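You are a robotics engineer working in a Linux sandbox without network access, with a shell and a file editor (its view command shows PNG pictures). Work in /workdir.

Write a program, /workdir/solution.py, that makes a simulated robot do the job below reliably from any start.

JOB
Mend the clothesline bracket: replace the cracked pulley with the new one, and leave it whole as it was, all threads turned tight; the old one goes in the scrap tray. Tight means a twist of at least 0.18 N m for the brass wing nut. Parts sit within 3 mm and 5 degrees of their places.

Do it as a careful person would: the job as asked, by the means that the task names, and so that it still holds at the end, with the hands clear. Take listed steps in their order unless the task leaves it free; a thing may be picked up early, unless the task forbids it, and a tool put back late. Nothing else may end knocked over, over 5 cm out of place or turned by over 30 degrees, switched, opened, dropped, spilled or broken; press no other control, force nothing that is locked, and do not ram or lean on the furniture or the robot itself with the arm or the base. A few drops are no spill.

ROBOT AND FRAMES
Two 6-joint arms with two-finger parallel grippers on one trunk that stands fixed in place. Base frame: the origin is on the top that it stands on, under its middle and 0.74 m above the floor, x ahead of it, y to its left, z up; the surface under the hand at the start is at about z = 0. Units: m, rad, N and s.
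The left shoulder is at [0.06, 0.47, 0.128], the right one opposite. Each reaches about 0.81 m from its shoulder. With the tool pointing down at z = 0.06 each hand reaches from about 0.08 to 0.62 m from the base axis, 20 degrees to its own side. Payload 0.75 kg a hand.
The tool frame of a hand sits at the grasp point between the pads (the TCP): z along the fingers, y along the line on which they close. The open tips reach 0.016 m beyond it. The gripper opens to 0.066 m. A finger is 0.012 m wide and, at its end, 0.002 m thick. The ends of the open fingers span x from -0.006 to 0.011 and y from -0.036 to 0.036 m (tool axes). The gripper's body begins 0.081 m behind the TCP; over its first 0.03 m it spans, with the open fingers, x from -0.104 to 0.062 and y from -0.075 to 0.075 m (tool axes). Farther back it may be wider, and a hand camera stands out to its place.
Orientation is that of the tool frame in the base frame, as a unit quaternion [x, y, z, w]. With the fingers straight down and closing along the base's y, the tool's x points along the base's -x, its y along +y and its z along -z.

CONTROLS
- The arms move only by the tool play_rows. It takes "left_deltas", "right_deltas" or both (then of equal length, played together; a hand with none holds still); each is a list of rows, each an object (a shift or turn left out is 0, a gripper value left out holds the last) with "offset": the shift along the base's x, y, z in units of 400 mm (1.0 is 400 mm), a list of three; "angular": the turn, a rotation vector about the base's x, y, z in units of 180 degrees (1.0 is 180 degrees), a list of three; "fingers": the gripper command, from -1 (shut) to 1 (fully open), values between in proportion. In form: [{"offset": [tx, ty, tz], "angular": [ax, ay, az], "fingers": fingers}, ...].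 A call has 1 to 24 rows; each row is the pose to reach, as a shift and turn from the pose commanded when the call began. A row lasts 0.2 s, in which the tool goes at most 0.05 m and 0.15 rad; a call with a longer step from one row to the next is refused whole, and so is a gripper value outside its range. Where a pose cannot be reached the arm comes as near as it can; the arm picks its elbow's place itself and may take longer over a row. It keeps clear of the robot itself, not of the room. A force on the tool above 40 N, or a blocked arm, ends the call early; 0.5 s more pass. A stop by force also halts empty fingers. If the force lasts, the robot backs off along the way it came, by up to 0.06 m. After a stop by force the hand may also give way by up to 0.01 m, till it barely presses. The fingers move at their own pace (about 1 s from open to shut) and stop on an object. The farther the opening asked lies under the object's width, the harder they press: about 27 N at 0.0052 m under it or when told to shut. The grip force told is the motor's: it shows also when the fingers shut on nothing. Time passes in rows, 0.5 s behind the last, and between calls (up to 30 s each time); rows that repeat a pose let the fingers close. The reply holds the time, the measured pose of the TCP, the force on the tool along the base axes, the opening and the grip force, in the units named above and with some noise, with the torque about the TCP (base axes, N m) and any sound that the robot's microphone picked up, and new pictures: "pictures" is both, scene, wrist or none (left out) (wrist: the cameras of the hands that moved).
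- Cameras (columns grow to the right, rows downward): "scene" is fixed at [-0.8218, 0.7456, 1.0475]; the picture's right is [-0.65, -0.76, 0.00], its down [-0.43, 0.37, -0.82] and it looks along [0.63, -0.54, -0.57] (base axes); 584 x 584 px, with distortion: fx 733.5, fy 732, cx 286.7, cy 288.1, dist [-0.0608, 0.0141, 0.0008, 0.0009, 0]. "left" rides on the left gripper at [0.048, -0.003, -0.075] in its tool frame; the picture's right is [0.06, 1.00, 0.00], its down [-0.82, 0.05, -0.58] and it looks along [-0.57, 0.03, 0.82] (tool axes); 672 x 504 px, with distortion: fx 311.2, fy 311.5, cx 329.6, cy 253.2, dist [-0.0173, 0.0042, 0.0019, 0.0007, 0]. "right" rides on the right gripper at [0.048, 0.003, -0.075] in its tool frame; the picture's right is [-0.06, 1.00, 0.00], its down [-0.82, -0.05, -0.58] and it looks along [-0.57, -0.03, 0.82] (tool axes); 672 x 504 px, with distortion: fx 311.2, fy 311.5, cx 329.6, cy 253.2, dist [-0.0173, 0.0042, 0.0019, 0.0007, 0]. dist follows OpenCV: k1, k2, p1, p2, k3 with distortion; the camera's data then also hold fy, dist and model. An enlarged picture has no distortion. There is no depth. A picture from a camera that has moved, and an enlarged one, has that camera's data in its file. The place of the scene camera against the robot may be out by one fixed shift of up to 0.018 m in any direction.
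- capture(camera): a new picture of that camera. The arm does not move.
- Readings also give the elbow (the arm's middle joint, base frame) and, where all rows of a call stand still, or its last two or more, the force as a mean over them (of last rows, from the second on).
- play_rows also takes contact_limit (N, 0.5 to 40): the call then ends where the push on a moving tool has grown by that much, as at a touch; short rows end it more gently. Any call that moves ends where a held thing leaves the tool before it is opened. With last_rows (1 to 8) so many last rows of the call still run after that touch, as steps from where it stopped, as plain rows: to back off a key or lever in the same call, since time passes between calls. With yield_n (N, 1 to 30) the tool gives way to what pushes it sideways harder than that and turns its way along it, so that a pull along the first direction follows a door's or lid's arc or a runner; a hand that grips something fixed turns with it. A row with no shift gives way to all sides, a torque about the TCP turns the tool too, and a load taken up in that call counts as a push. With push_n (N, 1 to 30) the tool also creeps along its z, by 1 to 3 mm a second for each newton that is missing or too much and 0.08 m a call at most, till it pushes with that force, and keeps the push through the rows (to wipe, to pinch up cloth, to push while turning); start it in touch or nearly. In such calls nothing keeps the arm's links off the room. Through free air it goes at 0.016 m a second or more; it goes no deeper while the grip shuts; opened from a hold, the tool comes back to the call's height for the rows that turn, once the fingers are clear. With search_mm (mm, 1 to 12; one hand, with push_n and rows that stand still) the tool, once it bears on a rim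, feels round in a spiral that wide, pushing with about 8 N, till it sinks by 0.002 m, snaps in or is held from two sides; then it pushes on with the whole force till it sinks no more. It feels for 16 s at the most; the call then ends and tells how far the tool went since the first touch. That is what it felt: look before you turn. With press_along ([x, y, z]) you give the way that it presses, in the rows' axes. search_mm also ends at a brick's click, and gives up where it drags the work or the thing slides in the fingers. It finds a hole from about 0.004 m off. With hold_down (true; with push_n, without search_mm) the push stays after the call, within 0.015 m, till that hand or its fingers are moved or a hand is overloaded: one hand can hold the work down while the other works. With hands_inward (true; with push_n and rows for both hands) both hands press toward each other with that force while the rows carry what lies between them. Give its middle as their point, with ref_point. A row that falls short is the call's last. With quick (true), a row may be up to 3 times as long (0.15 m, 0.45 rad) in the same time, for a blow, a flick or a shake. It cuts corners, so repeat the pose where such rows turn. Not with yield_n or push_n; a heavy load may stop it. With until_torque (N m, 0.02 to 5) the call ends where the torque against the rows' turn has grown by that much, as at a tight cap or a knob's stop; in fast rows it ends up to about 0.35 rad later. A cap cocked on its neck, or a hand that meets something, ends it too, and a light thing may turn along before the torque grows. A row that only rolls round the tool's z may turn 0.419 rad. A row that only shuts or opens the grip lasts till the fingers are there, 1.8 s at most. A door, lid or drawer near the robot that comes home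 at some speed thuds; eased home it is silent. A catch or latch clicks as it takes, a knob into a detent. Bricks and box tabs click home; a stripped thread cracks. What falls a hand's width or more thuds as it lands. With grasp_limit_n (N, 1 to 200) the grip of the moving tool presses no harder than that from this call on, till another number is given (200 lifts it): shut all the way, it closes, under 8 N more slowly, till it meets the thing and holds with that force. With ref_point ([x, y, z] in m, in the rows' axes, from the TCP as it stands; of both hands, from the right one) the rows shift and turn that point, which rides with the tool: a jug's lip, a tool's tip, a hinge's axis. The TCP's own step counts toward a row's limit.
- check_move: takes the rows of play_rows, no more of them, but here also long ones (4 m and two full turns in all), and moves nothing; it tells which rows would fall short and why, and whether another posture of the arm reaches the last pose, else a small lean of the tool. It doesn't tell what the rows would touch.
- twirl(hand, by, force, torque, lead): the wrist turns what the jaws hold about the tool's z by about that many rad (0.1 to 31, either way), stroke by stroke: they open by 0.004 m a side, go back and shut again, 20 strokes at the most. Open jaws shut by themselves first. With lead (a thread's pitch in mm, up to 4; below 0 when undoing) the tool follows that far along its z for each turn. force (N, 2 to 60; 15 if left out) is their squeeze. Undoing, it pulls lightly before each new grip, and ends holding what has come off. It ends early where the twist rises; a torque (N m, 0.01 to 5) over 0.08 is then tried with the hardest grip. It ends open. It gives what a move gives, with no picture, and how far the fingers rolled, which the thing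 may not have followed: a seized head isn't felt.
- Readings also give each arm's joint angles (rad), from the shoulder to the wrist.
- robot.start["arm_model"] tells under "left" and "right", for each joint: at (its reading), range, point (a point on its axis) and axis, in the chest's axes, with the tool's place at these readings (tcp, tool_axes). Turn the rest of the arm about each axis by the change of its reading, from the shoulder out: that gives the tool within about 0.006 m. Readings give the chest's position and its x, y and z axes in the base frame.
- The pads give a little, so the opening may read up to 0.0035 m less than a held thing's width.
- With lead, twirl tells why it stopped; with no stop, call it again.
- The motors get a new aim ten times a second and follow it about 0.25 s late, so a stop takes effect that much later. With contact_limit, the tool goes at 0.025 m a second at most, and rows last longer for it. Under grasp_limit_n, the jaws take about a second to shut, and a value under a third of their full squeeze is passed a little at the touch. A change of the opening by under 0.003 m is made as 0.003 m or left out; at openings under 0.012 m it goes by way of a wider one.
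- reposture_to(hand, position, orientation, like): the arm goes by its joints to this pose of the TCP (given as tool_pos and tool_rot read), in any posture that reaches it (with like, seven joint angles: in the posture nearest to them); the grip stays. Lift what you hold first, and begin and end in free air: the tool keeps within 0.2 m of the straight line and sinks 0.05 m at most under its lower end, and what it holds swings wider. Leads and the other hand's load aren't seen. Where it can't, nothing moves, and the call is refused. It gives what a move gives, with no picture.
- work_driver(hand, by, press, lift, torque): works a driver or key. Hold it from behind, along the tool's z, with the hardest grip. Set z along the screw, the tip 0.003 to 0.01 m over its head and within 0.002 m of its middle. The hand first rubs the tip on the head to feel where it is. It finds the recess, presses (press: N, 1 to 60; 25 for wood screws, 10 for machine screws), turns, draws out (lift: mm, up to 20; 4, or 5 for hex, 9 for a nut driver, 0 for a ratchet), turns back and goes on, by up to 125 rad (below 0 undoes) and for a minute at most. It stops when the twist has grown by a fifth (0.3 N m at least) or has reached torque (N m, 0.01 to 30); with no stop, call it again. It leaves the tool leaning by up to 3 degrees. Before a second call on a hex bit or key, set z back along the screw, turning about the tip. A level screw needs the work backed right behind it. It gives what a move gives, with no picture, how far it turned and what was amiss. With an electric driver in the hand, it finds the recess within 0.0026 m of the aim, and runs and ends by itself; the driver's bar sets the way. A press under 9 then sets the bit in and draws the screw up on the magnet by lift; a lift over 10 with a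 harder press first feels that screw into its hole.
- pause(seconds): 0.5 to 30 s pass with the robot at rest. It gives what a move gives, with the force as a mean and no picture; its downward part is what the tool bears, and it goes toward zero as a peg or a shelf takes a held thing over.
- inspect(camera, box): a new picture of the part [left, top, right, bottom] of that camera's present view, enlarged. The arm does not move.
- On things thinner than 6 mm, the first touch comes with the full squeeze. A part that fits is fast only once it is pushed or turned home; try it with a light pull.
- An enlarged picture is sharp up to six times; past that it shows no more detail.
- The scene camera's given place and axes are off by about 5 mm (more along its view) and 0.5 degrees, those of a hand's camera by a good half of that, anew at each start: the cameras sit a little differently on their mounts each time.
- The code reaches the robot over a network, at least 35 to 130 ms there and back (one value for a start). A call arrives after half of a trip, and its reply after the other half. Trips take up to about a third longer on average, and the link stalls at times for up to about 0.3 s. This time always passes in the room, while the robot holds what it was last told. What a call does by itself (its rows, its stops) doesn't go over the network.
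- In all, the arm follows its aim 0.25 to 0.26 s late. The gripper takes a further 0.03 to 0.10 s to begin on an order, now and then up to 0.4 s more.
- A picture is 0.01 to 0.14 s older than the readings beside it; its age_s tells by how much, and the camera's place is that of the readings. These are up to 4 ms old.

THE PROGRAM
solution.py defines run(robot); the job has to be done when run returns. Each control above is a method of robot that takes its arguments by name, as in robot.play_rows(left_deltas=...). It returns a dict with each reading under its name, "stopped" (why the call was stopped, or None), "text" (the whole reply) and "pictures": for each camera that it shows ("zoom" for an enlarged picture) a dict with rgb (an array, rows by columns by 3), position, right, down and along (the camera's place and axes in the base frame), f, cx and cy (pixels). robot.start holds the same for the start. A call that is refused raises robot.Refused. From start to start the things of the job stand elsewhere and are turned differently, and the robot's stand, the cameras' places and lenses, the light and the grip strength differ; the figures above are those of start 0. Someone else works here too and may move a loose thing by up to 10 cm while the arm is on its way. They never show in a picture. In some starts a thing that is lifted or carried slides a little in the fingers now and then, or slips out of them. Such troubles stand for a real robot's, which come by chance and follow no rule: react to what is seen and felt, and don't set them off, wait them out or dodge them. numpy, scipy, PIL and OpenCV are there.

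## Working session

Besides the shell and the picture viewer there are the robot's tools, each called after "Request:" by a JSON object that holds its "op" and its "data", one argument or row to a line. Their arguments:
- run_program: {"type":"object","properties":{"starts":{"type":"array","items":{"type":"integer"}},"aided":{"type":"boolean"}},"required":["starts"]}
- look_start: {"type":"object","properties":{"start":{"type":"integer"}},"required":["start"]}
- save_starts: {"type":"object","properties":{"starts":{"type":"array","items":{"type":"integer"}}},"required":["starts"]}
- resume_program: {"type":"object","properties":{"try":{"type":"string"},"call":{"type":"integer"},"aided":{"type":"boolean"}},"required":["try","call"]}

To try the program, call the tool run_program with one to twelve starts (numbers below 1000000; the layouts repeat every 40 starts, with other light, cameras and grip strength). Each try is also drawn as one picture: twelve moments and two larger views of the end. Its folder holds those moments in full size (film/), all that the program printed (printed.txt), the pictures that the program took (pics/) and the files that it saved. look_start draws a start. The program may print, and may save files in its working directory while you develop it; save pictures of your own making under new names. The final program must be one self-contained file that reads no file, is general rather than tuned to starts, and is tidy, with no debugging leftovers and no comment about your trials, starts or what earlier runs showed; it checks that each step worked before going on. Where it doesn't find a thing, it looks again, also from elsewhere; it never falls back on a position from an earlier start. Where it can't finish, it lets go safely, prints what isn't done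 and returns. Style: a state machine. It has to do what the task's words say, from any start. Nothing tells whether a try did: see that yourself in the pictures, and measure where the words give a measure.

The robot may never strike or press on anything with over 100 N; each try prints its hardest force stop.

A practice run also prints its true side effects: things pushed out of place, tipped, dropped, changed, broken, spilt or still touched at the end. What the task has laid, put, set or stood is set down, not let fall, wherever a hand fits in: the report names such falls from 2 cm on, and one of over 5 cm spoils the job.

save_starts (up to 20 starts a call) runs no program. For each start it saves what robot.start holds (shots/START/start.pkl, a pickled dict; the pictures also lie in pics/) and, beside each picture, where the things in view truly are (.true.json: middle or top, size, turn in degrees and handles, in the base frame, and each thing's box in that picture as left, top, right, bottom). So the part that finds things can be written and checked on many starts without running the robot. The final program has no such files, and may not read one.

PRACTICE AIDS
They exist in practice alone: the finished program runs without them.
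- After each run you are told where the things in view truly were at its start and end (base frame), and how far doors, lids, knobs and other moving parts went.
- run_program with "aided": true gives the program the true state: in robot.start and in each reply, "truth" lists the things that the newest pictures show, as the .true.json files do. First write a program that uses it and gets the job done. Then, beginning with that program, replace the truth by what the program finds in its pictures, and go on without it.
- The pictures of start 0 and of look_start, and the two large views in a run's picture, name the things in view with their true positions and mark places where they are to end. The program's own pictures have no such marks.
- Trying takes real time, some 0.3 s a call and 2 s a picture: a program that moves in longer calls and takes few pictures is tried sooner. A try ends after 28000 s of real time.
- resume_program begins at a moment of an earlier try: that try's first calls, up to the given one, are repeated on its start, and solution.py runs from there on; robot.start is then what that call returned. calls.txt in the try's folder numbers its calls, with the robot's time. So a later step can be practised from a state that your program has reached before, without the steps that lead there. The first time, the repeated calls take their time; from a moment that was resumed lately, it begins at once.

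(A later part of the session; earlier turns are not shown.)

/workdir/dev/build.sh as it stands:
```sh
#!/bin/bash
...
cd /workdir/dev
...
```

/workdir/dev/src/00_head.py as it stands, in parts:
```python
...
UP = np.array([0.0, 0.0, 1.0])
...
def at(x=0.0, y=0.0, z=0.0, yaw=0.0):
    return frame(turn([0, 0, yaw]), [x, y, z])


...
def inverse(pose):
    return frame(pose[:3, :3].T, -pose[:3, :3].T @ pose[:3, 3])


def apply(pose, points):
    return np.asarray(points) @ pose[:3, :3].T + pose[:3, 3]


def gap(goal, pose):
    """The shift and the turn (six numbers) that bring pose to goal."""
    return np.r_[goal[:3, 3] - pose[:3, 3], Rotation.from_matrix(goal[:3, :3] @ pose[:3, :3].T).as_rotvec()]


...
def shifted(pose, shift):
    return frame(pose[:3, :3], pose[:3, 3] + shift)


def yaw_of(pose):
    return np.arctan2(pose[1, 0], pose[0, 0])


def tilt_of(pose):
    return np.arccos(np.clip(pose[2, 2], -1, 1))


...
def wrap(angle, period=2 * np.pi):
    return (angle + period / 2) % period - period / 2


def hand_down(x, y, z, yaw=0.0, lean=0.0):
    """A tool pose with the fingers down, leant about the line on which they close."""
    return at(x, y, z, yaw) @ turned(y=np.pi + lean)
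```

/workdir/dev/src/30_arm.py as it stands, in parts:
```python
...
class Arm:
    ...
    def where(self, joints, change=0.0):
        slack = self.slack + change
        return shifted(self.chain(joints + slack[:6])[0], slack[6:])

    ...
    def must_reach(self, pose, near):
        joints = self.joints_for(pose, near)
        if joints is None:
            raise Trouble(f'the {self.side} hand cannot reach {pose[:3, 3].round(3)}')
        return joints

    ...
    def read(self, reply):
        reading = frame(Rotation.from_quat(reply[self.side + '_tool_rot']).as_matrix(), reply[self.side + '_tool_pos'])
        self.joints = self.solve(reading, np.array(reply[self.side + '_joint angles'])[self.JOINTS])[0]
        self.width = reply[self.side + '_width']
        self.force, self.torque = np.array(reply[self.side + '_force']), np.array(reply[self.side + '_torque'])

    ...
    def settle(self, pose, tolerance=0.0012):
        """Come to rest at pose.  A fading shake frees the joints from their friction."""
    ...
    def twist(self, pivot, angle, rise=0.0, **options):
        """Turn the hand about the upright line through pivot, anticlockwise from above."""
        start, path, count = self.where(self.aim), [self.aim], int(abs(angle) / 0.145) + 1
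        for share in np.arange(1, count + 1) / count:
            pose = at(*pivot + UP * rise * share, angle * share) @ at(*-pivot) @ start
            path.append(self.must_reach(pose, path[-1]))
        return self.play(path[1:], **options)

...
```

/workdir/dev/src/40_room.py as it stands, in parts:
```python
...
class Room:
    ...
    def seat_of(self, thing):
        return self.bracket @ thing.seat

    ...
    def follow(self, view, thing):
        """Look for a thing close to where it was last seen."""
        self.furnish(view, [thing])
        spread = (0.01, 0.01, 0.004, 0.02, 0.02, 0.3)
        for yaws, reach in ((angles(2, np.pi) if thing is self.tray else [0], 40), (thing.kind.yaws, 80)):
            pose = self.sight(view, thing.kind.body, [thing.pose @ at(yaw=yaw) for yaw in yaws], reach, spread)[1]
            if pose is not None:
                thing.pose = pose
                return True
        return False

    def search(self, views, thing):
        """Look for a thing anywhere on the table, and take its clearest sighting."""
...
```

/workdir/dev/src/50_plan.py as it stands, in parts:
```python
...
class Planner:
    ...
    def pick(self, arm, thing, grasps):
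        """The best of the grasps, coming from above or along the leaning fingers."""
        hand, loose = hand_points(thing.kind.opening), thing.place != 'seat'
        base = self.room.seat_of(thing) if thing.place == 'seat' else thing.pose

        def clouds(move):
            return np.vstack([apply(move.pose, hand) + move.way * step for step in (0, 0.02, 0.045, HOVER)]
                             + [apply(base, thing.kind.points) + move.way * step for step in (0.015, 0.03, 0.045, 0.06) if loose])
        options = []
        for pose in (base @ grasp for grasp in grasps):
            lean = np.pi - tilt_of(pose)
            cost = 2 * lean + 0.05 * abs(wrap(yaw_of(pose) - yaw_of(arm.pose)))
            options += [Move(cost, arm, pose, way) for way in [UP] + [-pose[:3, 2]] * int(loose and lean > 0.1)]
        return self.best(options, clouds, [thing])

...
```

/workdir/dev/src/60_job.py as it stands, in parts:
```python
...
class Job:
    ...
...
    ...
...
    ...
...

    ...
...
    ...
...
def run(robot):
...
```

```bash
        points = hand if seated else np.vstack([hand, apply(in_hand, thing.kind.points)])
        options = [Move(cost, arm, goal @ at(yaw=yaw) @ inverse(in_hand), UP) for cost, goal in goals for yaw in angles(count)]
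        options = [move._replace(cost=move.cost + 0.1 * abs(wrap(yaw_of(move.pose) - yaw_of(arm.pose)))) for move in options]
        return self.best(options, lambda move: np.vstack([apply(move.pose, points) + UP * step
                                                          for step in (0, 0.02, 0.045, HOVER)]), [thing])

    def transfer(self, thing, goals):
        """The best pick from which the same hand can go on to a goal, or else the best pick of all."""
        picks = sorted(((self.pick(arm, thing, grasps), grasps[0]) for arm in self.room.arms for grasps in thing.kind.grasps),
                       key=lambda entry: entry[0].cost)
        best, least = picks[0][0], picks[0][0].cost + 12
        for move, grasp in picks:
            if goals and move.cost < least:
                total = move.cost + self.put(move.arm, thing, inverse(grasp), goals).cost
                if total < least:
                    best, least = move, total
        return best

    def spots(self, thing, near, arms):
        """Free places on the table for the thing, as (cost, pose): near a pose, and within the arms' reach."""
        room, steps = self.room, np.arange(-0.3, 0.31, 0.02)
        yaws = {id(BAR): angles(2, np.pi), id(NUT): angles(4, np.pi)}.get(id(thing.kind), [0]) + np.array(yaw_of(room.bracket))
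        poses = [at(near[0, 3] + x, near[1, 3] + y, 0, yaw) for x in steps for y in steps for yaw in yaws]
        points = np.array([apply(pose, thing.kind.points) for pose in poses])
        space = np.minimum(room.distances(points, [thing], unknown=False).min(axis=1), room.lookup(room.margin, points).min(axis=1) - 0.02)
        costs = [3 * apart(pose, near) + 100 * max(0.05 - clear, 0) + sum(arm.strain(pose @ grasp_at(0, 0)) for arm in arms)
                 if clear > 0.02 and pose[0, 3] > 0.06 and room.lookup(room.free, pose[:3, 3]) else np.inf
                 for pose, clear in zip(poses, space)]
        return [(costs[k], poses[k]) for k in np.argsort(costs)[:10] if costs[k] < np.inf]

    def tray_spots(self):
        """The places in the tray that are most open from above, as (cost, pose)."""
        room = self.room
        tray = at(*room.tray.pose[:3, 3], yaw_of(room.tray.pose))
        poses = [tray @ at(x, y, 0.004) for x in np.linspace(-0.021, 0.021, 7) for y in np.linspace(-0.016, 0.016, 5)]
        column = np.vstack([room.old.kind.points + UP * height for height in np.arange(0, 0.11, 0.018)])
        costs = crowding(room.distances(np.array([apply(pose, column) for pose in poses]), [room.old])) / 2
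        return [(costs[k], poses[k]) for k in np.argsort(costs)[:6] if costs[k] < np.inf]

    def strokes(self, nut, arms):
        """The hand's pose in the middle of the half turn in which it works the nut on its stud."""
        seat, hand, best = self.room.seat_of(nut), hand_points(NUT.opening), NO_MOVE
        options = [(arm, seat @ grasp_at(0.0075, yaw)) for arm in arms for yaw in angles(48)]
        sweep = np.vstack([apply(turned(z=angle), hand) for angle in np.linspace(-1.7, 1.7, 9)])
        costs = crowding(self.room.distances(np.array([apply(pose, sweep) for _, pose in options]), [nut]))
        costs += [arm.strain(pose) + 0.05 * abs(wrap(2 * yaw_of(inverse(seat) @ pose) + np.pi)) for arm, pose in options]
        for k in np.argsort(costs):
            arm, pose = options[k]
            joints = arm.joints_for(pose) if costs[k] < np.inf else None
            high = None if joints is None else arm.joints_for(shifted(pose, UP * HOVER), joints)
            if high is not None and abs(joints[5]) < arm.limits[5, 1] - np.pi / 2 - 0.16:
                rolls = [joints + [0, 0, 0, 0, 0, angle] for angle in (0, 0.8, 1.65, 0.8, 0, -0.8, -1.65)]
                if arm.accepts(arm.overhead(high) + rolls):
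                    return Move(costs[k], arm, pose, UP)
        return best

    def route(self, arm, pose):
        """The joint angles at the corners of a clear way to the pose: up, across and down."""
        end, start = arm.joints_for(pose), arm.where(arm.aim)
        if end is None:
            raise Trouble(f'the {arm.side} hand cannot reach {pose[:3, 3].round(3)}')
        points = hand_points(max(arm.width, 0.05))
        if arm.load:
            points = np.vstack([points, apply(arm.load.in_hand, arm.load.kind.points)])
        routes, least = [], np.inf
        for cost, height, bow in sorted((3 * height + 4 * bow, height, bow) for height in np.arange(0.06, 0.34, 0.03)
                                        for bow in (0, 0.07, 0.14)):
            if cost > least + 0.5:
                break
            a, b = (shifted(p, UP * max(height - p[2, 3], 0)) for p in (start, pose))
            stops = [arm.joints_for(a, arm.aim), arm.joints_for(b, end)]
            if bow and not any(stop is None for stop in stops):
                middle, joints = (a[:3, 3] + b[:3, 3]) / 2, (stops[0] + stops[1]) / 2
                away = middle * [1, 1, 0] + [0.02, 0, 0]
                stops.insert(1, arm.joints_for(frame(arm.where(joints)[:3, :3], middle + bow * away / np.linalg.norm(away)), joints))
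            if any(stop is None for stop in stops) or any(np.allclose(stops[k], route[1][k]) and len(stops) + 1 == len(route[1])
                                                          and np.allclose(stops[1], route[1][1]) for route in routes for k in (0,)):
                continue
            swept = np.vstack([apply(p, points) for leg in zip(stops, stops[1:]) for p, _ in arm.between(*leg, 0.025)])
            distances = np.r_[self.room.distances(swept[None])[0], swept[:, 2].min()]
            routes.append((cost + crowding(distances - 0.008), stops + [end]))
            least = min(least, routes[-1][0])
        for cost, stops in sorted(routes, key=lambda route: route[0])[:6]:
            if cost < np.inf and arm.accepts([q for leg in zip([arm.aim] + stops, stops) for q in arm.line(*leg, 0.04)]):
                return stops
        raise Trouble(f'the {arm.side} hand has no clear way to {pose[:3, 3].round(3)}')


E
cat > 60_job.py <<'E'
# ---------------------------------------------------------------- the job

class Job:
    """The state machine.  Each state is a method that returns the next state."""

    # Where a hand looks from, at a height that clears everything: x, distance to its own side, yaw, lean.
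    LOOKOUTS = [(0.34, 0.2, 0, 0), (0.27, 0.17, 0, 0), (0.19, 0.17, 0, 0), (0.11, 0.17, 0, 0),
                (0.06, 0.2, 1.57, 0), (0.06, 0.2, 3.07, 0), (0.03, 0.2, 3.07, -0.3)]
    HIGH = 0.3
    TIGHT = 0.4         # twist above the free-running reading, well over the 0.18 N m asked for

    def __init__(self, robot):
        self.robot = robot
        self.arms = [Arm(robot, 'left'), Arm(robot, 'right')]
        self.room = Room(self.arms)
        self.plan = Planner(self.room)
        self.thing = None           # what the present state works on
        self.troubles = Counter()
        self.idle_twist = {arm: [] for arm in self.arms}
        self.checked = False

    def run(self):
        state = self.survey
        for _ in range(150):
            try:
                state = state()
            except (Trouble, self.robot.Refused) as trouble:
                print(f'{state.__name__}: {trouble}')
                self.troubles[state.__name__, self.thing] += 1
                state = self.recover if max(self.troubles.values()) <= 8 else None
            if state is None:
                break
        self.finish()

    # ---- states

    def survey(self):
        """Align the cameras, then find the bracket, the tray, the new pulley and the free table."""
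        room, views = self.room, []
        for arm in self.arms:
            arm.play(arm.line(arm.aim, arm.must_reach(self.home(arm), None), 0.04), 0.066)
        for arm in self.arms:
            shots = [arm.capture()]
            shift = -0.03 * self.troubles['survey', None]
            for x, y, yaw, lean in self.LOOKOUTS + [(0.15, 0.25, 1.57, 0), (0.25, 0.4, 0, 0)]:
                pose = hand_down(x + shift * (x > 0.1), y * arm.outward, self.HIGH, -yaw * arm.outward, lean)
                arm.play(arm.line(arm.aim, arm.must_reach(pose, None), 0.04))
                if len(shots) <= len(self.LOOKOUTS):
                    shots.append(arm.capture())
            arm.gains = white_balance(shots[:5])
            if not any(arm.align_camera(shot) for shot in shots):
                raise Trouble(f'the {arm.side} camera does not show its fingers')
            views += [arm.view(shot) for shot in shots]
        if room.bracket is None and not room.find_bracket(views):
            raise Trouble('the bracket is not in sight')
        for thing in (room.tray, room.new):
            room.search(views, thing)
        room.map_table(views)
        return self.decide

    def decide(self):
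        """Choose the next step from where the things are."""
        room = self.room
        to_open = room.old.place == 'seat' or room.new.place != 'seat'
        steps = [(self.find, thing, thing.place is None) for thing in reversed(room.things)]
        steps += [(self.unscrew, nut, to_open and nut.place == 'seat') for nut in room.nuts]
        steps += [(self.lay_aside, room.bar, to_open and room.bar.place == 'seat'),
                  (self.scrap, room.old, room.old.place != 'tray'),
                  (self.mount, room.new, room.new.place != 'seat'),
                  (self.mount, room.bar, room.bar.place != 'seat')]
        for nut in room.nuts:
            steps += [(self.start_nut, nut, nut.place != 'seat'), (self.tighten, nut, not nut.tight)]
        for state, self.thing, due in steps + [(self.inspect, None, not self.checked)]:
            if due:
                print(state.__name__, self.thing.name if self.thing else '')
                return state
        return None

    def find(self):
        """Look round for a thing that is not where it was, nearest places first."""
        room, thing = self.room, self.thing
        last = room.bracket if thing.pose is None else thing.pose
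        points = [(x, y) for x in (-0.04, 0.07, 0.18, 0.29, 0.37) for y in np.arange(-0.36, 0.37, 0.18)]
        for point in [last[:2, 3]] + sorted(points, key=lambda point: apart(at(*point), last)):
            view = self.look_at(at(*point), 0.2 + 0.02 * (self.troubles['find', thing] % 3))
            if view and room.search([view], thing):
                return self.decide
        raise Trouble(f'the {thing.name} is not in sight')

    def unscrew(self):
        nut = self.thing
        work = self.begin_strokes(nut, self.arms)
        arm = work.arm
        for _ in range(40):
            angle = self.grip_nut(work, nut, 1)
            arm.twist(nut.pose[:3, 3], angle, 0.0005)
            nut.pose, nut.tight = arm.pose @ nut.in_hand, False
            height = arm.pose[2, 3]
            arm.shift(0.01 * UP)
            if arm.pose[2, 3] - height > 0.0045:
                self.lift(arm, nut, UP, 0.03)
                self.set_aside(arm, nut)
                return self.decide
            arm.shift(-0.01 * UP)
            arm.fingers(NUT.opening)
            arm.roll(-np.pi)
        raise Trouble('the wing nut does not come off')

    def lay_aside(self):
        arm = self.pick(self.thing, [])
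        if arm:
            self.set_aside(arm, self.thing)
        return self.decide

    def scrap(self):
        """Put the cracked pulley in the tray."""
        room, old = self.room, self.thing
        goals = self.plan.tray_spots()
        if not goals or goals[0][0] > 6 and not self.troubles['free_tray', room.tray]:
            self.thing = room.tray
            return self.free_tray
        arm = self.pick(old, goals)
        for _ in range(4 if arm else 0):
            move = self.plan.put(arm, old, old.in_hand, self.plan.tray_spots())
            if move is NO_MOVE or move.cost > 40:
                self.set_aside(arm, old, self.arms)
                break
            before = room.tray.pose
            self.travel(arm, shifted(move.pose, UP * (HOVER + 0.02)))
            view = self.look(arm)
            if not room.follow(view, room.tray) and not room.search([view], room.tray):
                self.set_aside(arm, old)
                room.tray.place = None
                break
            if apart(before, room.tray.pose) < 0.004 and abs(wrap(yaw_of(before) - yaw_of(room.tray.pose), np.pi)) < 0.1:
                self.set_down(arm, old, move.pose @ old.in_hand)
                break
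        else:
            if arm:
                raise Trouble('the scrap tray does not stay in its place')
        return self.decide

    def free_tray(self):
        """Draw the tray a little way out from under the bracket."""
        room, tray = self.room, self.thing
        self.troubles['free_tray', tray] += 1
        start, options = tray.pose, []
        for way, length in itertools.product(angles(12), (0.012, 0.024, 0.036)):
            tray.pose = shifted(start, length * at(yaw=way)[:3, 0])
            goals = self.plan.tray_spots()
            if goals and room.distances(apply(tray.pose, TRAY.points)[None], [tray]).min() > 0.006:
                options.append((goals[0][0] + 60 * length, tray.pose[:3, 3] - start[:3, 3]))
        tray.pose = start
        for _, shift in sorted(options, key=lambda option: option[0])[:4]:
            move = min((self.plan.drag(arm, tray, shift) for arm in self.arms), key=lambda move: move.cost)
            if move is not NO_MOVE:
                if not self.close_on(move, tray):
                    self.troubles['free_tray', tray] -= 1
                    return self.decide
                move.arm.settle(shifted(move.arm.pose, shift), 0.003)
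                tray.pose = move.arm.pose @ tray.in_hand
                self.release(move.arm, tray, 'table')
                return self.decide
        raise Trouble('the scrap tray cannot be drawn into the open')

    def mount(self):
        """Put the new pulley on its axle, or the bar on its studs."""
        room, thing = self.room, self.thing
        goals = [(0, room.seat_of(thing))]
        arm = self.pick(thing, goals)
        if arm:
            move = self.plan.put(arm, thing, thing.in_hand, goals)
            if move is NO_MOVE:
                self.set_aside(arm, thing, self.arms)
            else:
                self.thread(arm, thing, move.pose, 0.027 if thing is room.new else 0.0245, 0.0, 8)
                self.release(arm, thing, 'seat')
        return self.decide

    def start_nut(self):
        """Put a wing nut on its stud and give it the first half turn."""
        room, nut = self.room, self.thing
        seat = room.seat_of(nut)
        arm = self.pick(nut, [(0, seat @ at(yaw=yaw)) for yaw in angles(2, np.pi)])
        if arm:
            work = self.plan.strokes(nut, [arm])
            if work is NO_MOVE:
                self.set_aside(arm, nut, self.arms)
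                return self.decide
            goal = at(*seat[:3, 3], yaw_of(work.pose) + np.pi / 2) @ turned(y=np.pi)
            self.thread(arm, nut, min((goal @ at(yaw=yaw) @ turned(y=np.pi) @ inverse(nut.in_hand) for yaw in angles(2)),
                                      key=lambda pose: abs(wrap(yaw_of(pose) - yaw_of(goal) + np.pi))), 0.0145, 0.006, 5)
            arm.twist(seat[:3, 3], -2.8, -0.0005, push_n=3, press_along=[0, 0, -1])
            self.release(arm, nut, 'seat')
        return self.decide

    def tighten(self):
        nut = self.thing
        work = self.begin_strokes(nut, self.arms)
        arm = work.arm
        for _ in range(40):
            tight = self.drive(arm, nut, self.grip_nut(work, nut, -1))
            nut.pose = arm.pose @ nut.in_hand
            if tight:
                self.release(arm, nut, 'seat')
                if self.offset(nut)[2] > 0.0025:
                    raise Trouble('the wing nut binds above the bar')
                nut.tight = True
                return self.decide
            arm.fingers(NUT.opening)
            arm.roll(np.pi)
        raise Trouble('the wing nut does not come tight')

    def inspect(self):
        """See once more that everything is where it belongs."""
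        room = self.room
        for thing in room.nuts + [room.bar, room.tray, room.old]:
            view = self.look_at(thing.pose, thing.pose[2, 3] + 0.13, thing)
            if view and not room.follow(view, thing):
                thing.place = None
            elif view:
                self.classify(thing)
        self.checked = all(thing.place == 'seat' for thing in room.nuts + [room.bar]) and room.old.place == 'tray'
        return self.decide

    def recover(self):
        """Get both hands free and clear, and forget the place of what was dropped."""
        for arm in self.arms:
            thing = arm.load
            if thing and abs(arm.width - thing.kind.width) < 0.005 and self.room.measure_hold(arm.view(), thing):
                self.thing = thing
                arm.shift(0.03 * UP)
                self.set_aside(arm, thing)
                continue
            if thing:
                thing.pose, thing.place = arm.pose @ thing.in_hand, None
            arm.let_go(0.066 if arm.width > 0.005 else 0.03)
            if arm.pose[2, 3] < 0.15:
                arm.shift(0.05 * UP)
        return self.survey if not self.room.free.any() else self.decide

    def finish(self):
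        room = self.room
        for arm in self.arms:
            try:
                if arm.load:
                    self.set_aside(arm, arm.load)
                if room.free.any():
                    self.travel(arm, self.home(arm))
            except (Trouble, self.robot.Refused) as trouble:
                print(f'finish: {trouble}')
        undone = [f'the {thing.name} is not in its place' for thing in room.nuts + [room.bar, room.new] if thing.place != 'seat']
        undone += ['a wing nut is not tight' for nut in room.nuts if not nut.tight]
        undone += ['the cracked pulley is not in the scrap tray'] * (room.old.place != 'tray')
        print('Not done: ' + '; '.join(undone) if undone else 'Done: the bracket is mended.')

    # ---- steps that the states share

    def home(self, arm):
        return hand_down(0.25, 0.4 * arm.outward, self.HIGH)

    def travel(self, arm, pose, opening=None):
        """Take the hand to the pose, with the other one out of the way."""
        for other in self.arms:
            if other is not arm and apart(other.pose, self.home(other)) > 0.05:
                self.fly(other, self.home(other), None)
        self.fly(arm, pose, opening)

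    def fly(self, arm, pose, opening):
        for stop in self.plan.route(arm, pose):
            if abs(stop - arm.aim).max() > 0.003:
                arm.play(arm.line(arm.aim, stop, 0.03), opening)
        if opening and abs(arm.width - opening) > 0.002:
            arm.fingers(opening)

    def look(self, arm, thing=None):
        view = arm.view()
        self.room.align(view, [thing])
        self.room.furnish(view)
        return view

    def look_at(self, pose, height, thing=None):
        """A view from above the pose, or None if no hand gets there."""
        hand = hand_points(0.066)
        options = [Move(0.1 * abs(wrap(yaw)) + 2 * abs(lean) + 0.5 * apart(arm.pose, pose), arm,
                        hand_down(*pose[:2, 3], 0, yaw, lean) @ at(z=-height), UP * 0.1)
                   for arm in self.arms for yaw in angles(8) for lean in (0, -0.4, 0.4)]
        move = self.plan.best(options, lambda move: apply(move.pose, hand), [])
        if move is NO_MOVE:
            return None
        self.travel(move.arm, move.pose, 0.066)
        return self.look(move.arm, thing)

    def refind(self, arm, thing):
        """Look for the thing under the hand.  Gives how far it is from where it was thought to be."""
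        view = self.look(arm, thing)
        before = thing.pose
        if not self.room.follow(view, thing) and (thing.place == 'seat' or not self.room.search([view], thing)):
            if thing.place != 'seat':
                thing.place = None
            raise Trouble(f'the {thing.name} is not where it was')
        return apart(before, thing.pose) + 0.02 * abs(wrap(yaw_of(before) - yaw_of(thing.pose)))

    def close_on(self, move, thing):
        """Bring the fingers round the thing by sight and shut them.  Gives False if it has moved."""
        arm = move.arm
        grasp = inverse(self.room.seat_of(thing) if thing.place == 'seat' else thing.pose) @ move.pose
        self.travel(arm, shifted(move.pose, move.way * HOVER), thing.kind.opening)
        if self.refind(arm, thing) > 0.008:
            return False
        arm.settle(shifted(thing.pose @ grasp, move.way * (thing.kind.height + 0.008)), 0.002)
        if self.refind(arm, thing) > 0.008:
            arm.shift(move.way * 0.05)
            return False
        for _ in range(3):
            arm.settle(thing.pose @ grasp)
            self.refind(arm, thing)
            if np.linalg.norm(gap(thing.pose @ grasp, arm.pose)[:3]) < 0.002:
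                break
        self.shut(arm, thing)
        return True

    @staticmethod
    def shut(arm, thing):
        thing.in_hand = inverse(arm.pose) @ thing.pose
        arm.fingers(0.0)
        if not -0.0045 < arm.width - thing.kind.width < 0.003:
            raise Trouble(f'the fingers missed the {thing.name} (opening {arm.width:.4f})')

    def lift(self, arm, thing, way, length):
        arm.load, thing.place, thing.tight = thing, 'hand', False
        height = arm.pose[2, 3]
        arm.shift(way * length, 0.006)
        if arm.pose[2, 3] - height < way[2] * length - 0.015:
            raise Trouble(f'the {thing.name} does not come free')
        self.check_hold(arm, arm.view())

    def check_hold(self, arm, view):
        if not self.room.measure_hold(view, arm.load):
            raise Trouble(f'the {arm.load.name} does not show in the fingers')

    def pick(self, thing, goals):
        """Pick the thing up, if possible with a hand that can go on to a goal.  Gives that arm or None."""
        move = self.plan.transfer(thing, goals)
        if move is NO_MOVE:
            raise Trouble(f'no hand can get at the {thing.name}')
        if not self.close_on(move, thing):
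            return None
        self.lift(move.arm, thing, move.way, 0.05)
        return move.arm

    def set_aside(self, arm, thing, arms=None):
        """Lay the held thing on a free part of the table that the given arms reach."""
        move = self.plan.put(arm, thing, thing.in_hand, self.plan.spots(thing, arm.pose, arms or [arm]))
        if move is NO_MOVE:
            raise Trouble(f'there is no room for the {thing.name}')
        goal = move.pose @ thing.in_hand
        self.travel(arm, shifted(move.pose, UP * 0.05))
        self.set_down(arm, thing, goal)

    def set_down(self, arm, thing, goal):
        self.check_hold(arm, self.look(arm))
        if goal[2, 3] > 0.002:
            arm.settle(shifted(goal, UP * 0.034) @ inverse(thing.in_hand), 0.002)
        arm.settle(shifted(goal, UP * 0.01) @ inverse(thing.in_hand), 0.002)
        for _ in range(4):
            height = arm.pose[2, 3]
            arm.press(3, 5)
            if height - arm.pose[2, 3] < 0.002:
                break
        self.release(arm, thing, 'table')

    def thread(self, arm, thing, pose, length, rest, force):
        """Lower the held thing over a pin of that length, till it is rest above its seat."""
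        room = self.room
        goal = inverse(room.bracket) @ pose @ thing.in_hand
        self.travel(arm, shifted(pose, UP * (length + 0.03)))
        for _ in range(4):
            self.check_hold(arm, self.look(arm))
            for _ in range(4):
                arm.settle(shifted(room.bracket @ goal, UP * (length + 0.007)) @ inverse(thing.in_hand), 0.0008)
                self.check_hold(arm, self.look(arm))
                if apart(arm.pose @ thing.in_hand, room.bracket @ goal) < 0.0012:
                    break
            for _ in range(2):
                arm.press(force, search_mm=5)
                self.check_hold(arm, self.look(arm))
                thing.pose = arm.pose @ thing.in_hand
                offset = self.offset(thing)
                if np.hypot(*offset[:2]) < 0.003 and offset[2] < rest + 0.003 and tilt_of(thing.pose) < 0.2:
                    return
            arm.shift(UP * (length + 0.015 - offset[2]), 0.006)
        raise Trouble(f'the {thing.name} does not go on')

    def release(self, arm, thing, place):
        """Open the fingers, rise, and see where the thing has stayed."""
        thing.pose, thing.place = arm.pose @ thing.in_hand, place
        arm.let_go(thing.kind.opening)
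        arm.shift(UP * 0.055)
        self.refind(arm, thing)
        self.classify(thing)

    def offset(self, thing):
        return thing.pose[:3, 3] - self.room.seat_of(thing)[:3, 3]

    def classify(self, thing):
        """Tell from a thing's pose whether it is on its seat, in the tray or just lying there."""
        room = self.room
        if thing is room.tray:
            return
        offset, in_tray = self.offset(thing), (inverse(room.tray.pose) @ thing.pose)[:3, 3]
        if np.hypot(*offset[:2]) < 0.003 and -0.004 < offset[2] < (0.01 if thing.kind is NUT else 0.003):
            thing.place = 'seat'
        elif thing is room.old and (abs(in_tray) < [0.032, 0.028, 0.012]).all():
            thing.place = 'tray'
        else:
            thing.place = 'table'

    def begin_strokes(self, nut, arms):
        work = self.plan.strokes(nut, arms)
        if work is NO_MOVE:
            raise Trouble('no hand can work the wing nut')
        self.travel(work.arm, shifted(work.pose, UP * HOVER), NUT.opening)
        self.refind(work.arm, nut)
        return work

    def grip_nut(self, work, nut, sense):
        """Take the nut by its hub, along its wings.  Gives the turn that is left to the stroke's end."""
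        arm, end = work.arm, yaw_of(work.pose) + np.pi + sense * np.pi / 2
        for attempt in range(4):
            left = min((sense * (end - yaw_of(nut.pose)) - 0.25) % np.pi + 0.25, np.pi + 0.08)
            pose = at(*nut.pose[:3, 3], end - sense * left) @ hand_down(0, 0, 0.0075) @ at(-0.0012, 0, -0.012)
            error = gap(pose, arm.pose)
            if attempt and np.linalg.norm(error[:3]) < 0.0018 and abs(error[5]) < 0.2:
                break
            roll = sense * (wrap(sense * (end - yaw_of(arm.where(arm.aim)) - np.pi) - np.pi / 2) + np.pi / 2 - left)
            if abs(roll) > 0.3:
                arm.roll(roll)
            if error[2] < -0.03:
                arm.settle(shifted(pose, UP * 0.028), 0.002)
            else:
                arm.settle(pose)
            self.refind(arm, nut)
        self.shut(arm, nut)
        return sense * (wrap(sense * (end - yaw_of(arm.where(arm.aim)) - np.pi) - np.pi / 2) + np.pi / 2)

    def drive(self, arm, nut, angle):
        """Screw the nut down by up to that angle.  Gives whether it has come tight."""
        pivot, end, idle = nut.pose[:3, 3], arm.aim[5] + angle * np.sign(arm.chain(arm.aim)[1][5, 5]), self.idle_twist[arm]
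        while abs(end - arm.aim[5]) > 0.1:
            left = abs(end - arm.aim[5])
            if arm.twist(pivot, -left, -0.0005 * left / np.pi, until_torque=0.1):
                idle.append(arm.torque[2])
                return False
            for _ in range(min(int(abs(end - arm.aim[5]) / 0.06), 16)):
                arm.twist(pivot, -0.06)
                if arm.torque[2] > (np.median(idle[-5:]) if idle else 0.15) + self.TIGHT:
                    return True
        return False


def run(robot):
    Job(robot).run()
E
python3 - <<'E'
s = open('/workdir/dev/src/50_plan.py').read()
s = s.replace("    def put(self, arm", '''    def drag(self, arm, tray, shift):
        """The best pinch on the tray's wall for drawing it by shift."""
        hand = hand_points(TRAY.opening)
        options = [Move(0, arm, tray.pose @ grasp, UP) for grasp in TRAY.grasps[0]]
        return self.best(options, lambda move: np.vstack([apply(move.pose, hand) + UP * step + shift * share
                                                          for step in (0, 0.03, HOVER) for share in (0, 1)]), [tray])

    def put(self, arm''')
s = s.replace("thing.place != 'seat' and thing is not self.room.tray", "thing.place != 'seat'")
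open('/workdir/dev/src/50_plan.py', 'w').write(s)
s = open('/workdir/dev/src/30_arm.py').read()
s = s.replace("    def rows(self, path):", '''    def overhead(self, joints):
        """A few postures on the way from the present one to another, well above the table."""
        lifted = np.array([0, -0.25, 0, 0, 0, 0])
        return [self.aim + (joints - self.aim) * share + lifted * np.sin(np.pi * share) for share in np.linspace(0.125, 1, 8)]

    def rows(self, path):''')
open('/workdir/dev/src/30_arm.py', 'w').write(s)
E
cd ..; cat > dev_tail.py <<'E'


# ---- development instrumentation (not part of the final program) ----
import pickle as _pk, time as _time, builtins as _bi, os as _os
np.set_printoptions(precision=4, suppress=True, linewidth=250)
_LOG = open('dbg.txt', 'w'); _S = {'n': 0, 't': 0, 'truth': None, 'shot': 0, 'last': None, 'pic': None}
def dbg(*a): _bi.print('%4d %6.1f' % (_S['n'], _S['t']), *a, file=_LOG, flush=True)
def print(*a):
    dbg('##', *a); t = ' '.join(str(x) for x in a)
    if ':' in t: _bi.print(_S['n'], t)
def _mm(v): return (np.asarray(v) * 1e3).round(1).tolist()
class _Rec:
    def __init__(s, robot): s._r = robot; s.start = robot.start; s.Refused = robot.Refused
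    def __getattr__(s, name):
        f = getattr(s._r, name)
        def call(**k):
            _S['n'] += 1; r = f(**k); _S['t'] = r.get('time', _S['t'])
            if name == 'capture': _S['truth'] = r.get('truth'); _S['pic'] = list(r['pictures'].values())[0]
            if name == 'check_move' and 'fall short' in r['text']: dbg('   check:', r['text'][:170])
            if name == 'play_rows':
                h = 'left' if 'left_deltas' in k else 'right'
                x = [l for l in r['text'].split('\n') if not l.startswith(('left_', 'right_', 'chest', 'time', 'truth', 'stops so')) and 'joints allow' not in l]
                o = {a: b for a, b in k.items() if 'deltas' not in a and a != 'press_along'}
                if x or o or np.linalg.norm(r[h + '_force']) > 22: dbg('   play', h, len(k[h + '_deltas']), o, _mm(r[h + '_tool_pos']), 'F', r[h + '_force'], 'Tz', r[h + '_torque'][2], 'w', r[h + '_width'], [l[:150] for l in x] or '')
            return r
        return call
def _true(th, pose):
    key = {'wing nut': 'brass wing nut', 'new pulley': 'pulley'}.get(th.name, th.name)
    T = [t for t in _S['truth'] or [] if t['name'] == key and 'centre' in t]
    if not T or pose is None: return ''
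    t = min(T, key=lambda t: np.linalg.norm(t['centre'] - pose[:3, 3])); c = apply(pose, UP * th.kind.height / 2)
    return 'TRUE %s y%d t%d err %s' % (_mm(t['centre']), t['yaw'], t['tilt'], _mm(c - t['centre']))
def _p(pose): return 'None' if pose is None else '%s y%.0f t%.1f' % (_mm(pose[:3, 3]), np.degrees(yaw_of(pose)), np.degrees(min(tilt_of(pose), np.pi - tilt_of(pose))))
def _save(view, body, pose, held, tag, ok):
    if not hasattr(view, 'pic') or (ok and not _os.environ.get('ALL') and not SAVE_ALL): return
    pic = view.pic; K = np.eye(3); K[:2, :2] = np.diag(view.focus); K[:2, 2] = view.centre
    name = 'v%04d_%s%s' % (view.n, tag, '' if ok else '_FAIL')
    im = cv2.undistort(np.ascontiguousarray(pic['rgb']), K, np.array(pic['dist'], float))[..., ::-1].copy()
    for c, P, p, n in view.outline(body, pose, held):
        for a, b in zip(p, view.edges(c, p, n, 2)): cv2.circle(im, (int(round(a[0])), int(round(a[1]))), 0, (255, 255, 0) if abs(b) < 1.2 else (255, 0, 255), -1)
    cv2.imwrite(name + '.jpg', im, [1, 92])
    if not ok: _pk.dump(dict(pic=pic, gains=view.arm.gains, pose=view.pose, tool=view.tool, below=[([tuple(p) for p in b], w) for b, w in view.below], above=[([tuple(p) for p in b], w) for b, w in view.above], body=[tuple(p) for p in body], where=pose, held=held), open(name + '.pkl', 'wb'))
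def _wrap(cls, name):
    def deco(g):
        f = getattr(cls, name); raw = cls.__dict__[name]
        h = lambda *a, **k: g(f, *a, **k)
        h.__name__ = name
        setattr(cls, name, staticmethod(h) if isinstance(raw, staticmethod) else h)
    return deco
@_wrap(Arm, 'view')
def _(f, s, picture=None):
    v = f(s, picture); v.pic = picture or _S['pic']; v.n = _S['n']; return v
@_wrap(View, 'fit')
def _(f, s, *a, **k):
    r = f(s, *a, **k); _S['fit'] = '%.2f/%d' % (r.support, r.edges); _S['fits'] = _S.get('fits', []) + [_S['fit']]; return r
@_wrap(Room, 'align')
def _(f, s, view, without=()):
    a = view.arm; b = inverse(s.bracket) @ a.where(view.joints); _S['fits'] = []; ok = f(s, view, without)
    e = gap(inverse(s.bracket) @ a.where(view.joints), b)
    dbg('   align', a.side, ok, _S['fits'], _mm(e[:3]), np.degrees(e[3:]).round(1).tolist())
    if SAVE_ALL > 1: s.furnish(view, s.assembly(without)[1], bracket=False); _save(view, s.assembly(without)[0], s.bracket, False, 'align', True)
    return ok
@_wrap(Room, 'follow')
def _(f, s, view, th):
    b = th.pose; _S['fits'] = []; ok = f(s, view, th)
    dbg('  follow', th.name, ok, _S['fits'], _p(th.pose), 'd', _mm(th.pose[:3, 3] - b[:3, 3]), 'tool', _mm(apply(inverse(view.tool), th.pose[:3, 3])), _true(th, th.pose)); _save(view, th.kind.body, th.pose, False, 'follow', ok); return ok
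@_wrap(Room, 'search')
def _(f, s, views, th):
    _S['fits'] = []; ok = f(s, views, th); dbg('  search', th.name, ok, _S['fits'][:8], _p(th.pose), _true(th, th.pose))
    if len(views) == 1 and th.pose is not None: _save(views[0], th.kind.body, th.pose, False, 'search', ok)
    return ok
@_wrap(Room, 'measure_hold')
def _(f, s, view, th):
    _S['fits'] = []; ok = f(s, view, th); w = view.tool @ th.in_hand
    dbg('  hold', th.name, ok, _S['fits'], _p(th.in_hand), 'w', view.width, 'at', _p(w), _true(th, w)); _save(view, th.kind.body, w, True, 'hold', ok); return ok
@_wrap(Arm, 'settle')
def _(f, s, pose, *a):
    n = _S['n']; f(s, pose, *a); dbg('   settle', _S['n'] - n, _p(pose), _mm(s.pose[:3, 3] - pose[:3, 3]), 'F', s.force.tolist())
@_wrap(Arm, 'twist')
def _(f, s, pivot, angle, *a, **k):
    r = f(s, pivot, angle, *a, **k); dbg('   twist %.2f' % angle, 'Tz', s.torque[2], 'F', s.force.tolist(), 'w', s.width, 'j7 %.2f' % s.joints[5]); return r
@_wrap(Arm, 'shift')
def _(f, s, d, *a):
    p = s.pose[:3, 3]; f(s, d, *a); dbg('   shift', _mm(d), '->', _mm(s.pose[:3, 3] - p), 'F', s.force.tolist(), 'w', s.width)
for _n in ('transfer', 'put', 'strokes', 'drag'):
    @_wrap(Planner, _n)
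    def _(f, s, *a, _n=_n):
        t = _time.process_time(); m = f(s, *a); dbg(' plan', _n, 'none' if m.arm is None else '%s %.2f %s %s' % (m.arm.side, m.cost, _p(m.pose), m.way.round(2)), '%.1fs' % (_time.process_time() - t)); return m
@_wrap(Planner, 'route')
def _(f, s, arm, pose):
    t = _time.process_time(); r = f(s, arm, pose); dbg('  route', arm.side, [(arm.where(q)[:3, 3] * 1e3).round().astype(int).tolist() for q in r], '%.1fs' % (_time.process_time() - t)); return r
SAVE_ALL = 0
def run(robot):
    job = Job(_Rec(robot))
    try: job.run()
    except Exception:
        import traceback; dbg(traceback.format_exc()); _bi.print(traceback.format_exc()[-600:])
    dbg('bracket', _p(job.room.bracket), [a.slack for a in job.arms])
    _bi.print('calls', _S['n'], 'time', _S['t'])
E
cat > build.sh <<'E'
#!/bin/bash
# build.sh [final | SAVE_ALL level]
cd /workdir/dev
if [ "$1" = final ]; then cat src/*.py > ../solution.py; else cat src/*.py dev_tail.py | sed "s/^SAVE_ALL = 0/SAVE_ALL = ${1:-0}/" > ../solution.py; fi
python3 -m py_compile ../solution.py && wc -l ../solution.py
E
chmod +x build.sh; ./build.sh 2
sed -i 's/room = Room(); t1/room = Room(list(arms.values())); t1/; s/room.find_bracket(\[v for i, v in enumerate(views) if i % 8 in (2, 3, 4)\])/room.find_bracket(views)/' t2.py
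python3 - <<'E'
s = open('/workdir/dev/t2.py').read()
a = s.index("    for v in views:\n        ok"); b = s.index("    t3 =")
s = s[:a] + "    for th in (room.tray, room.new):\n        if room.search(views, th): s += f' {th.name[0]}{(th.pose[:2, 3] * 1e3).round().astype(int).tolist()}' + ('%d' % np.degrees(yaw_of(th.pose)) if th is room.tray else '')\n" + s[b:]
open('/workdir/dev/t2.py', 'w').write(s)
E
python3 t2.py 0 3 13 15 22 23 25 27 30 33
```

```text
1543 ../solution.py
0 bracket [ 0.1972 -0.1062] 90.9 [0.195, -0.105, 0.083] -90.0
    s[225, 199]94 n[235, -330]
   truth [([0.23, 0.195], -86.0), ([0.234, -0.332], -114.0)] times 2.3 5.2 2.5 0.5
3 bracket [0.1472 0.0568] -89.6 [0.155, 0.055, 0.083] 90.0
    s[111, -246]94 n[224, 367]
   truth [([0.12, -0.245], 94.0), ([0.235, 0.372], 14.0)] times 2.2 4.7 1.6 0.2
13 bracket [0.1528 0.1065] -90.4 [0.155, 0.105, 0.083] 90.0
    s[172, 33]164 n[5, 347]
   truth [([0.173, 0.037], -14.0), ([0.01, 0.338], 63.0)] times 0.8 5.2 3.5 0.2
15 bracket [0.1982 0.1056] -90.1 [0.205, 0.105, 0.083] 90.0
    s[159, -198]94 n[155, 34]
   truth [([0.17, -0.195], 94.0), ([0.16, 0.034], -82.0)] times 0.6 5.2 2.4 0.2
22 bracket [0.157  0.0607] -91.2 [0.155, 0.055, 0.083] 90.0
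    s[136, 36]14 n[241, 290]
   truth [([0.134, 0.027], 16.0), ([0.236, 0.277], 1.0)] times 0.7 4.9 2.1 0.2
23 bracket [ 0.1962 -0.0024] 89.3 [0.195, -0.005, 0.083] -90.0
    s[166, -37]122 n[42, -122]
   truth [([0.17, -0.019], 34.0), ([0.045, -0.121], 91.0)] times 0.6 7.2 2.5 0.2
25 bracket [ 0.1452 -0.1579] 89.6 [0.145, -0.155, 0.083] -90.0
    s[181, 150]93 n[-78, -121]
   truth [([-0.08, -0.122], 19.0)] times 0.7 5.7 2.2 0.2
27 bracket [ 0.1984 -0.1019] 90.5 [0.195, -0.105, 0.083] -90.0
    s[229, 202]94 n[152, -92]
   truth [([0.23, 0.195], -86.0), ([0.147, -0.093], -64.0)] times 0.6 5.6 2.5 0.2
30 bracket [ 0.296  -0.0067] 89.5 [0.295, -0.005, 0.083] -90.0
    s[324, 42]128 n[264, -272]
   truth [([0.324, 0.043], 128.0), ([0.265, -0.268], 25.0)] times 0.6 8.5 3.5 0.2
33 bracket [ 0.299  -0.0995] 90.8 [0.295, -0.105, 0.083] -90.0
    s[330, 206]94 n[221, -368]
   truth [([0.33, 0.195], -86.0), ([0.214, -0.373], 157.0)] times 0.6 4.7 2.5 0.2
```

```bash
cd /workdir/dev/src; cat > ../ed.py <<'E'
# tiny edit helper: sub(file, old, new), between(file, start, end, new)
def _f(name):
    import glob; return glob.glob(f'/workdir/dev/src/*{name}*.py')[0] if '.' not in name else '/workdir/dev/' + name
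def sub(name, old, new, n=1):
    s = open(_f(name)).read(); assert s.count(old) >= 1 and (n == 0 or s.count(old) == n), (s.count(old), old[:80]); open(_f(name), 'w').write(s.replace(old, new))
def between(name, start, end, new):
    s = open(_f(name)).read(); assert s.count(start) == 1, (s.count(start), start); a = s.index(start); b = s.index(end, a + 1) if end else len(s); open(_f(name), 'w').write(s[:a] + new + s[b:])
E
cd ..; python3 - <<'E'
from ed import *
sub('head', "def yaw_of(", '''def spun(pose, pivot, angle):
    """The pose turned about the upright line through pivot, anticlockwise from above."""
    return at(*pivot, angle) @ at(*-pivot) @ pose


def level(pose):
    return at(*pose[:3, 3], yaw_of(pose))


def yaw_of(''')
sub('head', "def tilt_of(", '''def yaw_from(start, pose):
    return wrap(yaw_of(pose) - yaw_of(start))


def tilt_of(''')
sub('arm', "pose = at(*pivot + UP * rise * share, angle * share) @ at(*-pivot) @ start\n            path.append(self.must_reach(pose, path[-1]))", "path.append(self.must_reach(shifted(spun(start, pivot, angle * share), UP * rise * share), path[-1]))")
sub('room', "[thing.pose @ at(yaw=yaw) for yaw in yaws]", "[level(thing.pose) @ at(yaw=yaw) for yaw in yaws]")
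sub('plan', "        base = self.room.seat_of(thing) if thing.place == 'seat' else thing.pose\n", "")
sub('plan', "apply(base, thing", "apply(thing.pose, thing")
sub('plan', "(base @ grasp for", "(thing.pose @ grasp for")
sub('plan', "abs(wrap(yaw_of(pose) - yaw_of(arm.pose)))", "abs(yaw_from(arm.pose, pose))")
sub('plan', "abs(wrap(yaw_of(move.pose) - yaw_of(arm.pose)))", "abs(yaw_from(arm.pose, move.pose))")
sub('plan', "tray = at(*room.tray.pose[:3, 3], yaw_of(room.tray.pose))\n        poses = [tray @", "poses = [level(room.tray.pose) @")
sub('job', "inverse(self.room.seat_of(thing) if thing.place == 'seat' else thing.pose) @ move.pose", "inverse(thing.pose) @ move.pose")
between('job', "            goal = at(*seat[:3, 3], yaw_of(work.pose)", "            arm.twist(seat", '''            pose = seat @ inverse(nut.in_hand)
            self.thread(arm, nut, spun(pose, seat[:3, 3], yaw_from(pose, work.pose) + np.pi / 2), 0.0145, 0.006, 5)
''')
sub('job', "seat[:3, 3], -2.8,", "seat[:3, 3], -np.pi,")
sub('job', "            arm.roll(-np.pi)\n", "")
sub('job', "            arm.roll(np.pi)\n", "")
sub('job', '''            angle = self.grip_nut(work, nut, 1)
            arm.twist(nut.pose[:3, 3], angle, 0.0005)''', '''            self.grip_nut(work, nut, 1)
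            arm.twist(nut.pose[:3, 3], np.pi / 2 - self.phase(work), 0.0005)''')
sub('job', "            tight = self.drive(arm, nut, self.grip_nut(work, nut, -1))", "            self.grip_nut(work, nut, -1)\n            tight = self.drive(work, nut)")
between('job', "    def grip_nut(", "def run(robot)", '''    @staticmethod
    def phase(work):
        """How far the hand is turned from the middle of its stroke."""
        return yaw_from(work.pose, work.arm.where(work.arm.aim))

    def grip_nut(self, work, nut, sense):
        """Take the nut by its hub, along its wings, early in a stroke of that sense."""
        arm = work.arm
        for attempt in range(5):
            start = sense * max(wrap(sense * yaw_from(work.pose, nut.pose) + 0.25, np.pi) - 0.25, -np.pi / 2 - 0.08)
            pose = hand_down(*nut.pose[:3, 3] + 0.0075 * UP, yaw_of(work.pose) + np.pi + start) @ at(-0.0012, 0, -0.012)
            error, roll = gap(pose, arm.pose)[:3], start - self.phase(work)
            if attempt and np.linalg.norm(error) < 0.0018 and abs(roll) < 0.2:
                break
            if abs(roll) > 0.3:
                arm.roll(roll)
            arm.settle(shifted(pose, UP * 0.026 * (error[2] < -0.04)))
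            self.refind(arm, nut)
        self.shut(arm, nut)

    def drive(self, work, nut):
        """Screw the nut down to the end of the stroke.  Gives whether it has come tight."""
        arm, pivot, idle = work.arm, nut.pose[:3, 3], self.idle_twist[work.arm]
        for _ in range(8):
            left = np.pi / 2 + self.phase(work)
            if left < 0.1:
                break
            if arm.twist(pivot, -left, -0.0005 * left / np.pi, until_torque=0.1):
                idle.append(arm.torque[2])
                break
            for _ in range(min(int((np.pi / 2 + self.phase(work)) / 0.06), 16)):
                arm.twist(pivot, -0.06)
                if arm.torque[2] > (np.median(idle[-5:]) if idle else 0.15) + self.TIGHT:
                    return True
        return False


''')
sub('job', '''        if not self.room.follow(view, thing) and (thing.place == 'seat' or not self.room.search([view], thing)):
            if thing.place != 'seat':
                thing.place = None
''', '''        if not self.room.follow(view, thing) and (thing.place == 'seat' or not self.room.search([view], thing)):
            thing.place = None
''')
sub('job', "0.02 * abs(wrap(yaw_of(before) - yaw_of(thing.pose)))", "0.02 * abs(yaw_from(before, thing.pose))")
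sub('job', "abs(wrap(yaw_of(before) - yaw_of(room.tray.pose), np.pi))", "abs(yaw_from(before, room.tray.pose))")
sub('job', '''            if view and room.search([view], thing):
''', '''            if view and (thing.pose is not None and room.follow(view, thing) or room.search([view], thing)):
                self.classify(thing)
''')
sub('job', '''        if thing is room.tray:
            return
''', '''        if thing is room.tray:
            thing.place = 'table'
            return
''')
sub('job', '''        if goal[2, 3] > 0.002:
            arm.settle(shifted(goal, UP * 0.034) @ inverse(thing.in_hand), 0.002)
        arm.settle(shifted(goal, UP * 0.01) @ inverse(thing.in_hand), 0.002)
''', '''        for height in (0.034, 0.01):
            arm.settle(shifted(goal, UP * height) @ inverse(thing.in_hand), 0.002)
''')
E
./build.sh 2; wc -l src/*
```

```text
1553 ../solution.py
   95 src/00_head.py
  122 src/10_shapes.py
  204 src/20_sight.py
  205 src/30_arm.py
  212 src/40_room.py
  153 src/50_plan.py
  463 src/60_job.py
 1454 total
```

Request:
{"op": "run_program", "data": {
  "starts": [0],
  "aided": true
}}

```text
start 0: the program ran to its end; ended at 318 s after 371 calls; force stops 0; side effects: none; picture: runs/020_start0/film.png
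truly, at the start (base frame, m): pulley middle [0.195, -0.015, 0.068], turned -90.0 degrees; pulley middle [0.234, -0.332, 0.009], turned -114.0 degrees; pulley middle [0.195, -0.195, 0.068], turned -90.0 degrees; keeper bar middle [0.195, -0.105, 0.083], turned -90.0 degrees; brass wing nut middle [0.195, -0.015, 0.099], turned -90.0 degrees; brass wing nut middle [0.195, -0.195, 0.099], turned -90.0 degrees; cracked pulley middle [0.195, -0.105, 0.068], turned -90.0 degrees; scrap tray top [0.23, 0.195, 0.004], turned -86.0 degrees; leaflet middle [0.492, -0.034, 0.133], turned -73.0 degrees; scrap tray middle [0.23, 0.195, 0.014], turned -86.0 degrees
truly, at the end (base frame, m): pulley middle [0.195, -0.015, 0.068], turned -90.0 degrees; pulley middle [0.234, -0.332, 0.009], turned -114.0 degrees; pulley middle [0.195, -0.195, 0.068], turned -90.0 degrees; keeper bar middle [0.195, -0.105, 0.083], turned -90.0 degrees; brass wing nut middle [0.195, -0.015, 0.099], turned -90.0 degrees; brass wing nut middle [0.195, -0.195, 0.099], turned -90.0 degrees; cracked pulley middle [0.195, -0.105, 0.068], turned -90.0 degrees; scrap tray top [0.23, 0.195, 0.004], turned -86.0 degrees; scrap tray middle [0.23, 0.195, 0.014], turned -86.0 degrees
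40 unscrew: the wing nut is not where it was
62 unscrew: the wing nut is not where it was
84 unscrew: the wing nut is not where it was
106 unscrew: the wing nut is not where it was
128 unscrew: the wing nut is not where it was
190 unscrew: the wing nut is not where it was
212 unscrew: the wing nut is not where it was
234 unscrew: the wing nut is not where it was
256 unscrew: the wing nut is not where it was
278 unscrew: the wing nut is not where it was
300 unscrew: the wing nut is not where it was
322 unscrew: the wing nut is not where it was
344 unscrew: the wing nut is not where it was
366 unscrew: the wing nut is not where it was
371 Not done: the wing nut is not in its place; the wing nut is not in its place; the new pulley is not in its place; the cracked pulley is not in the scrap tray
calls 371 time 317.7
```

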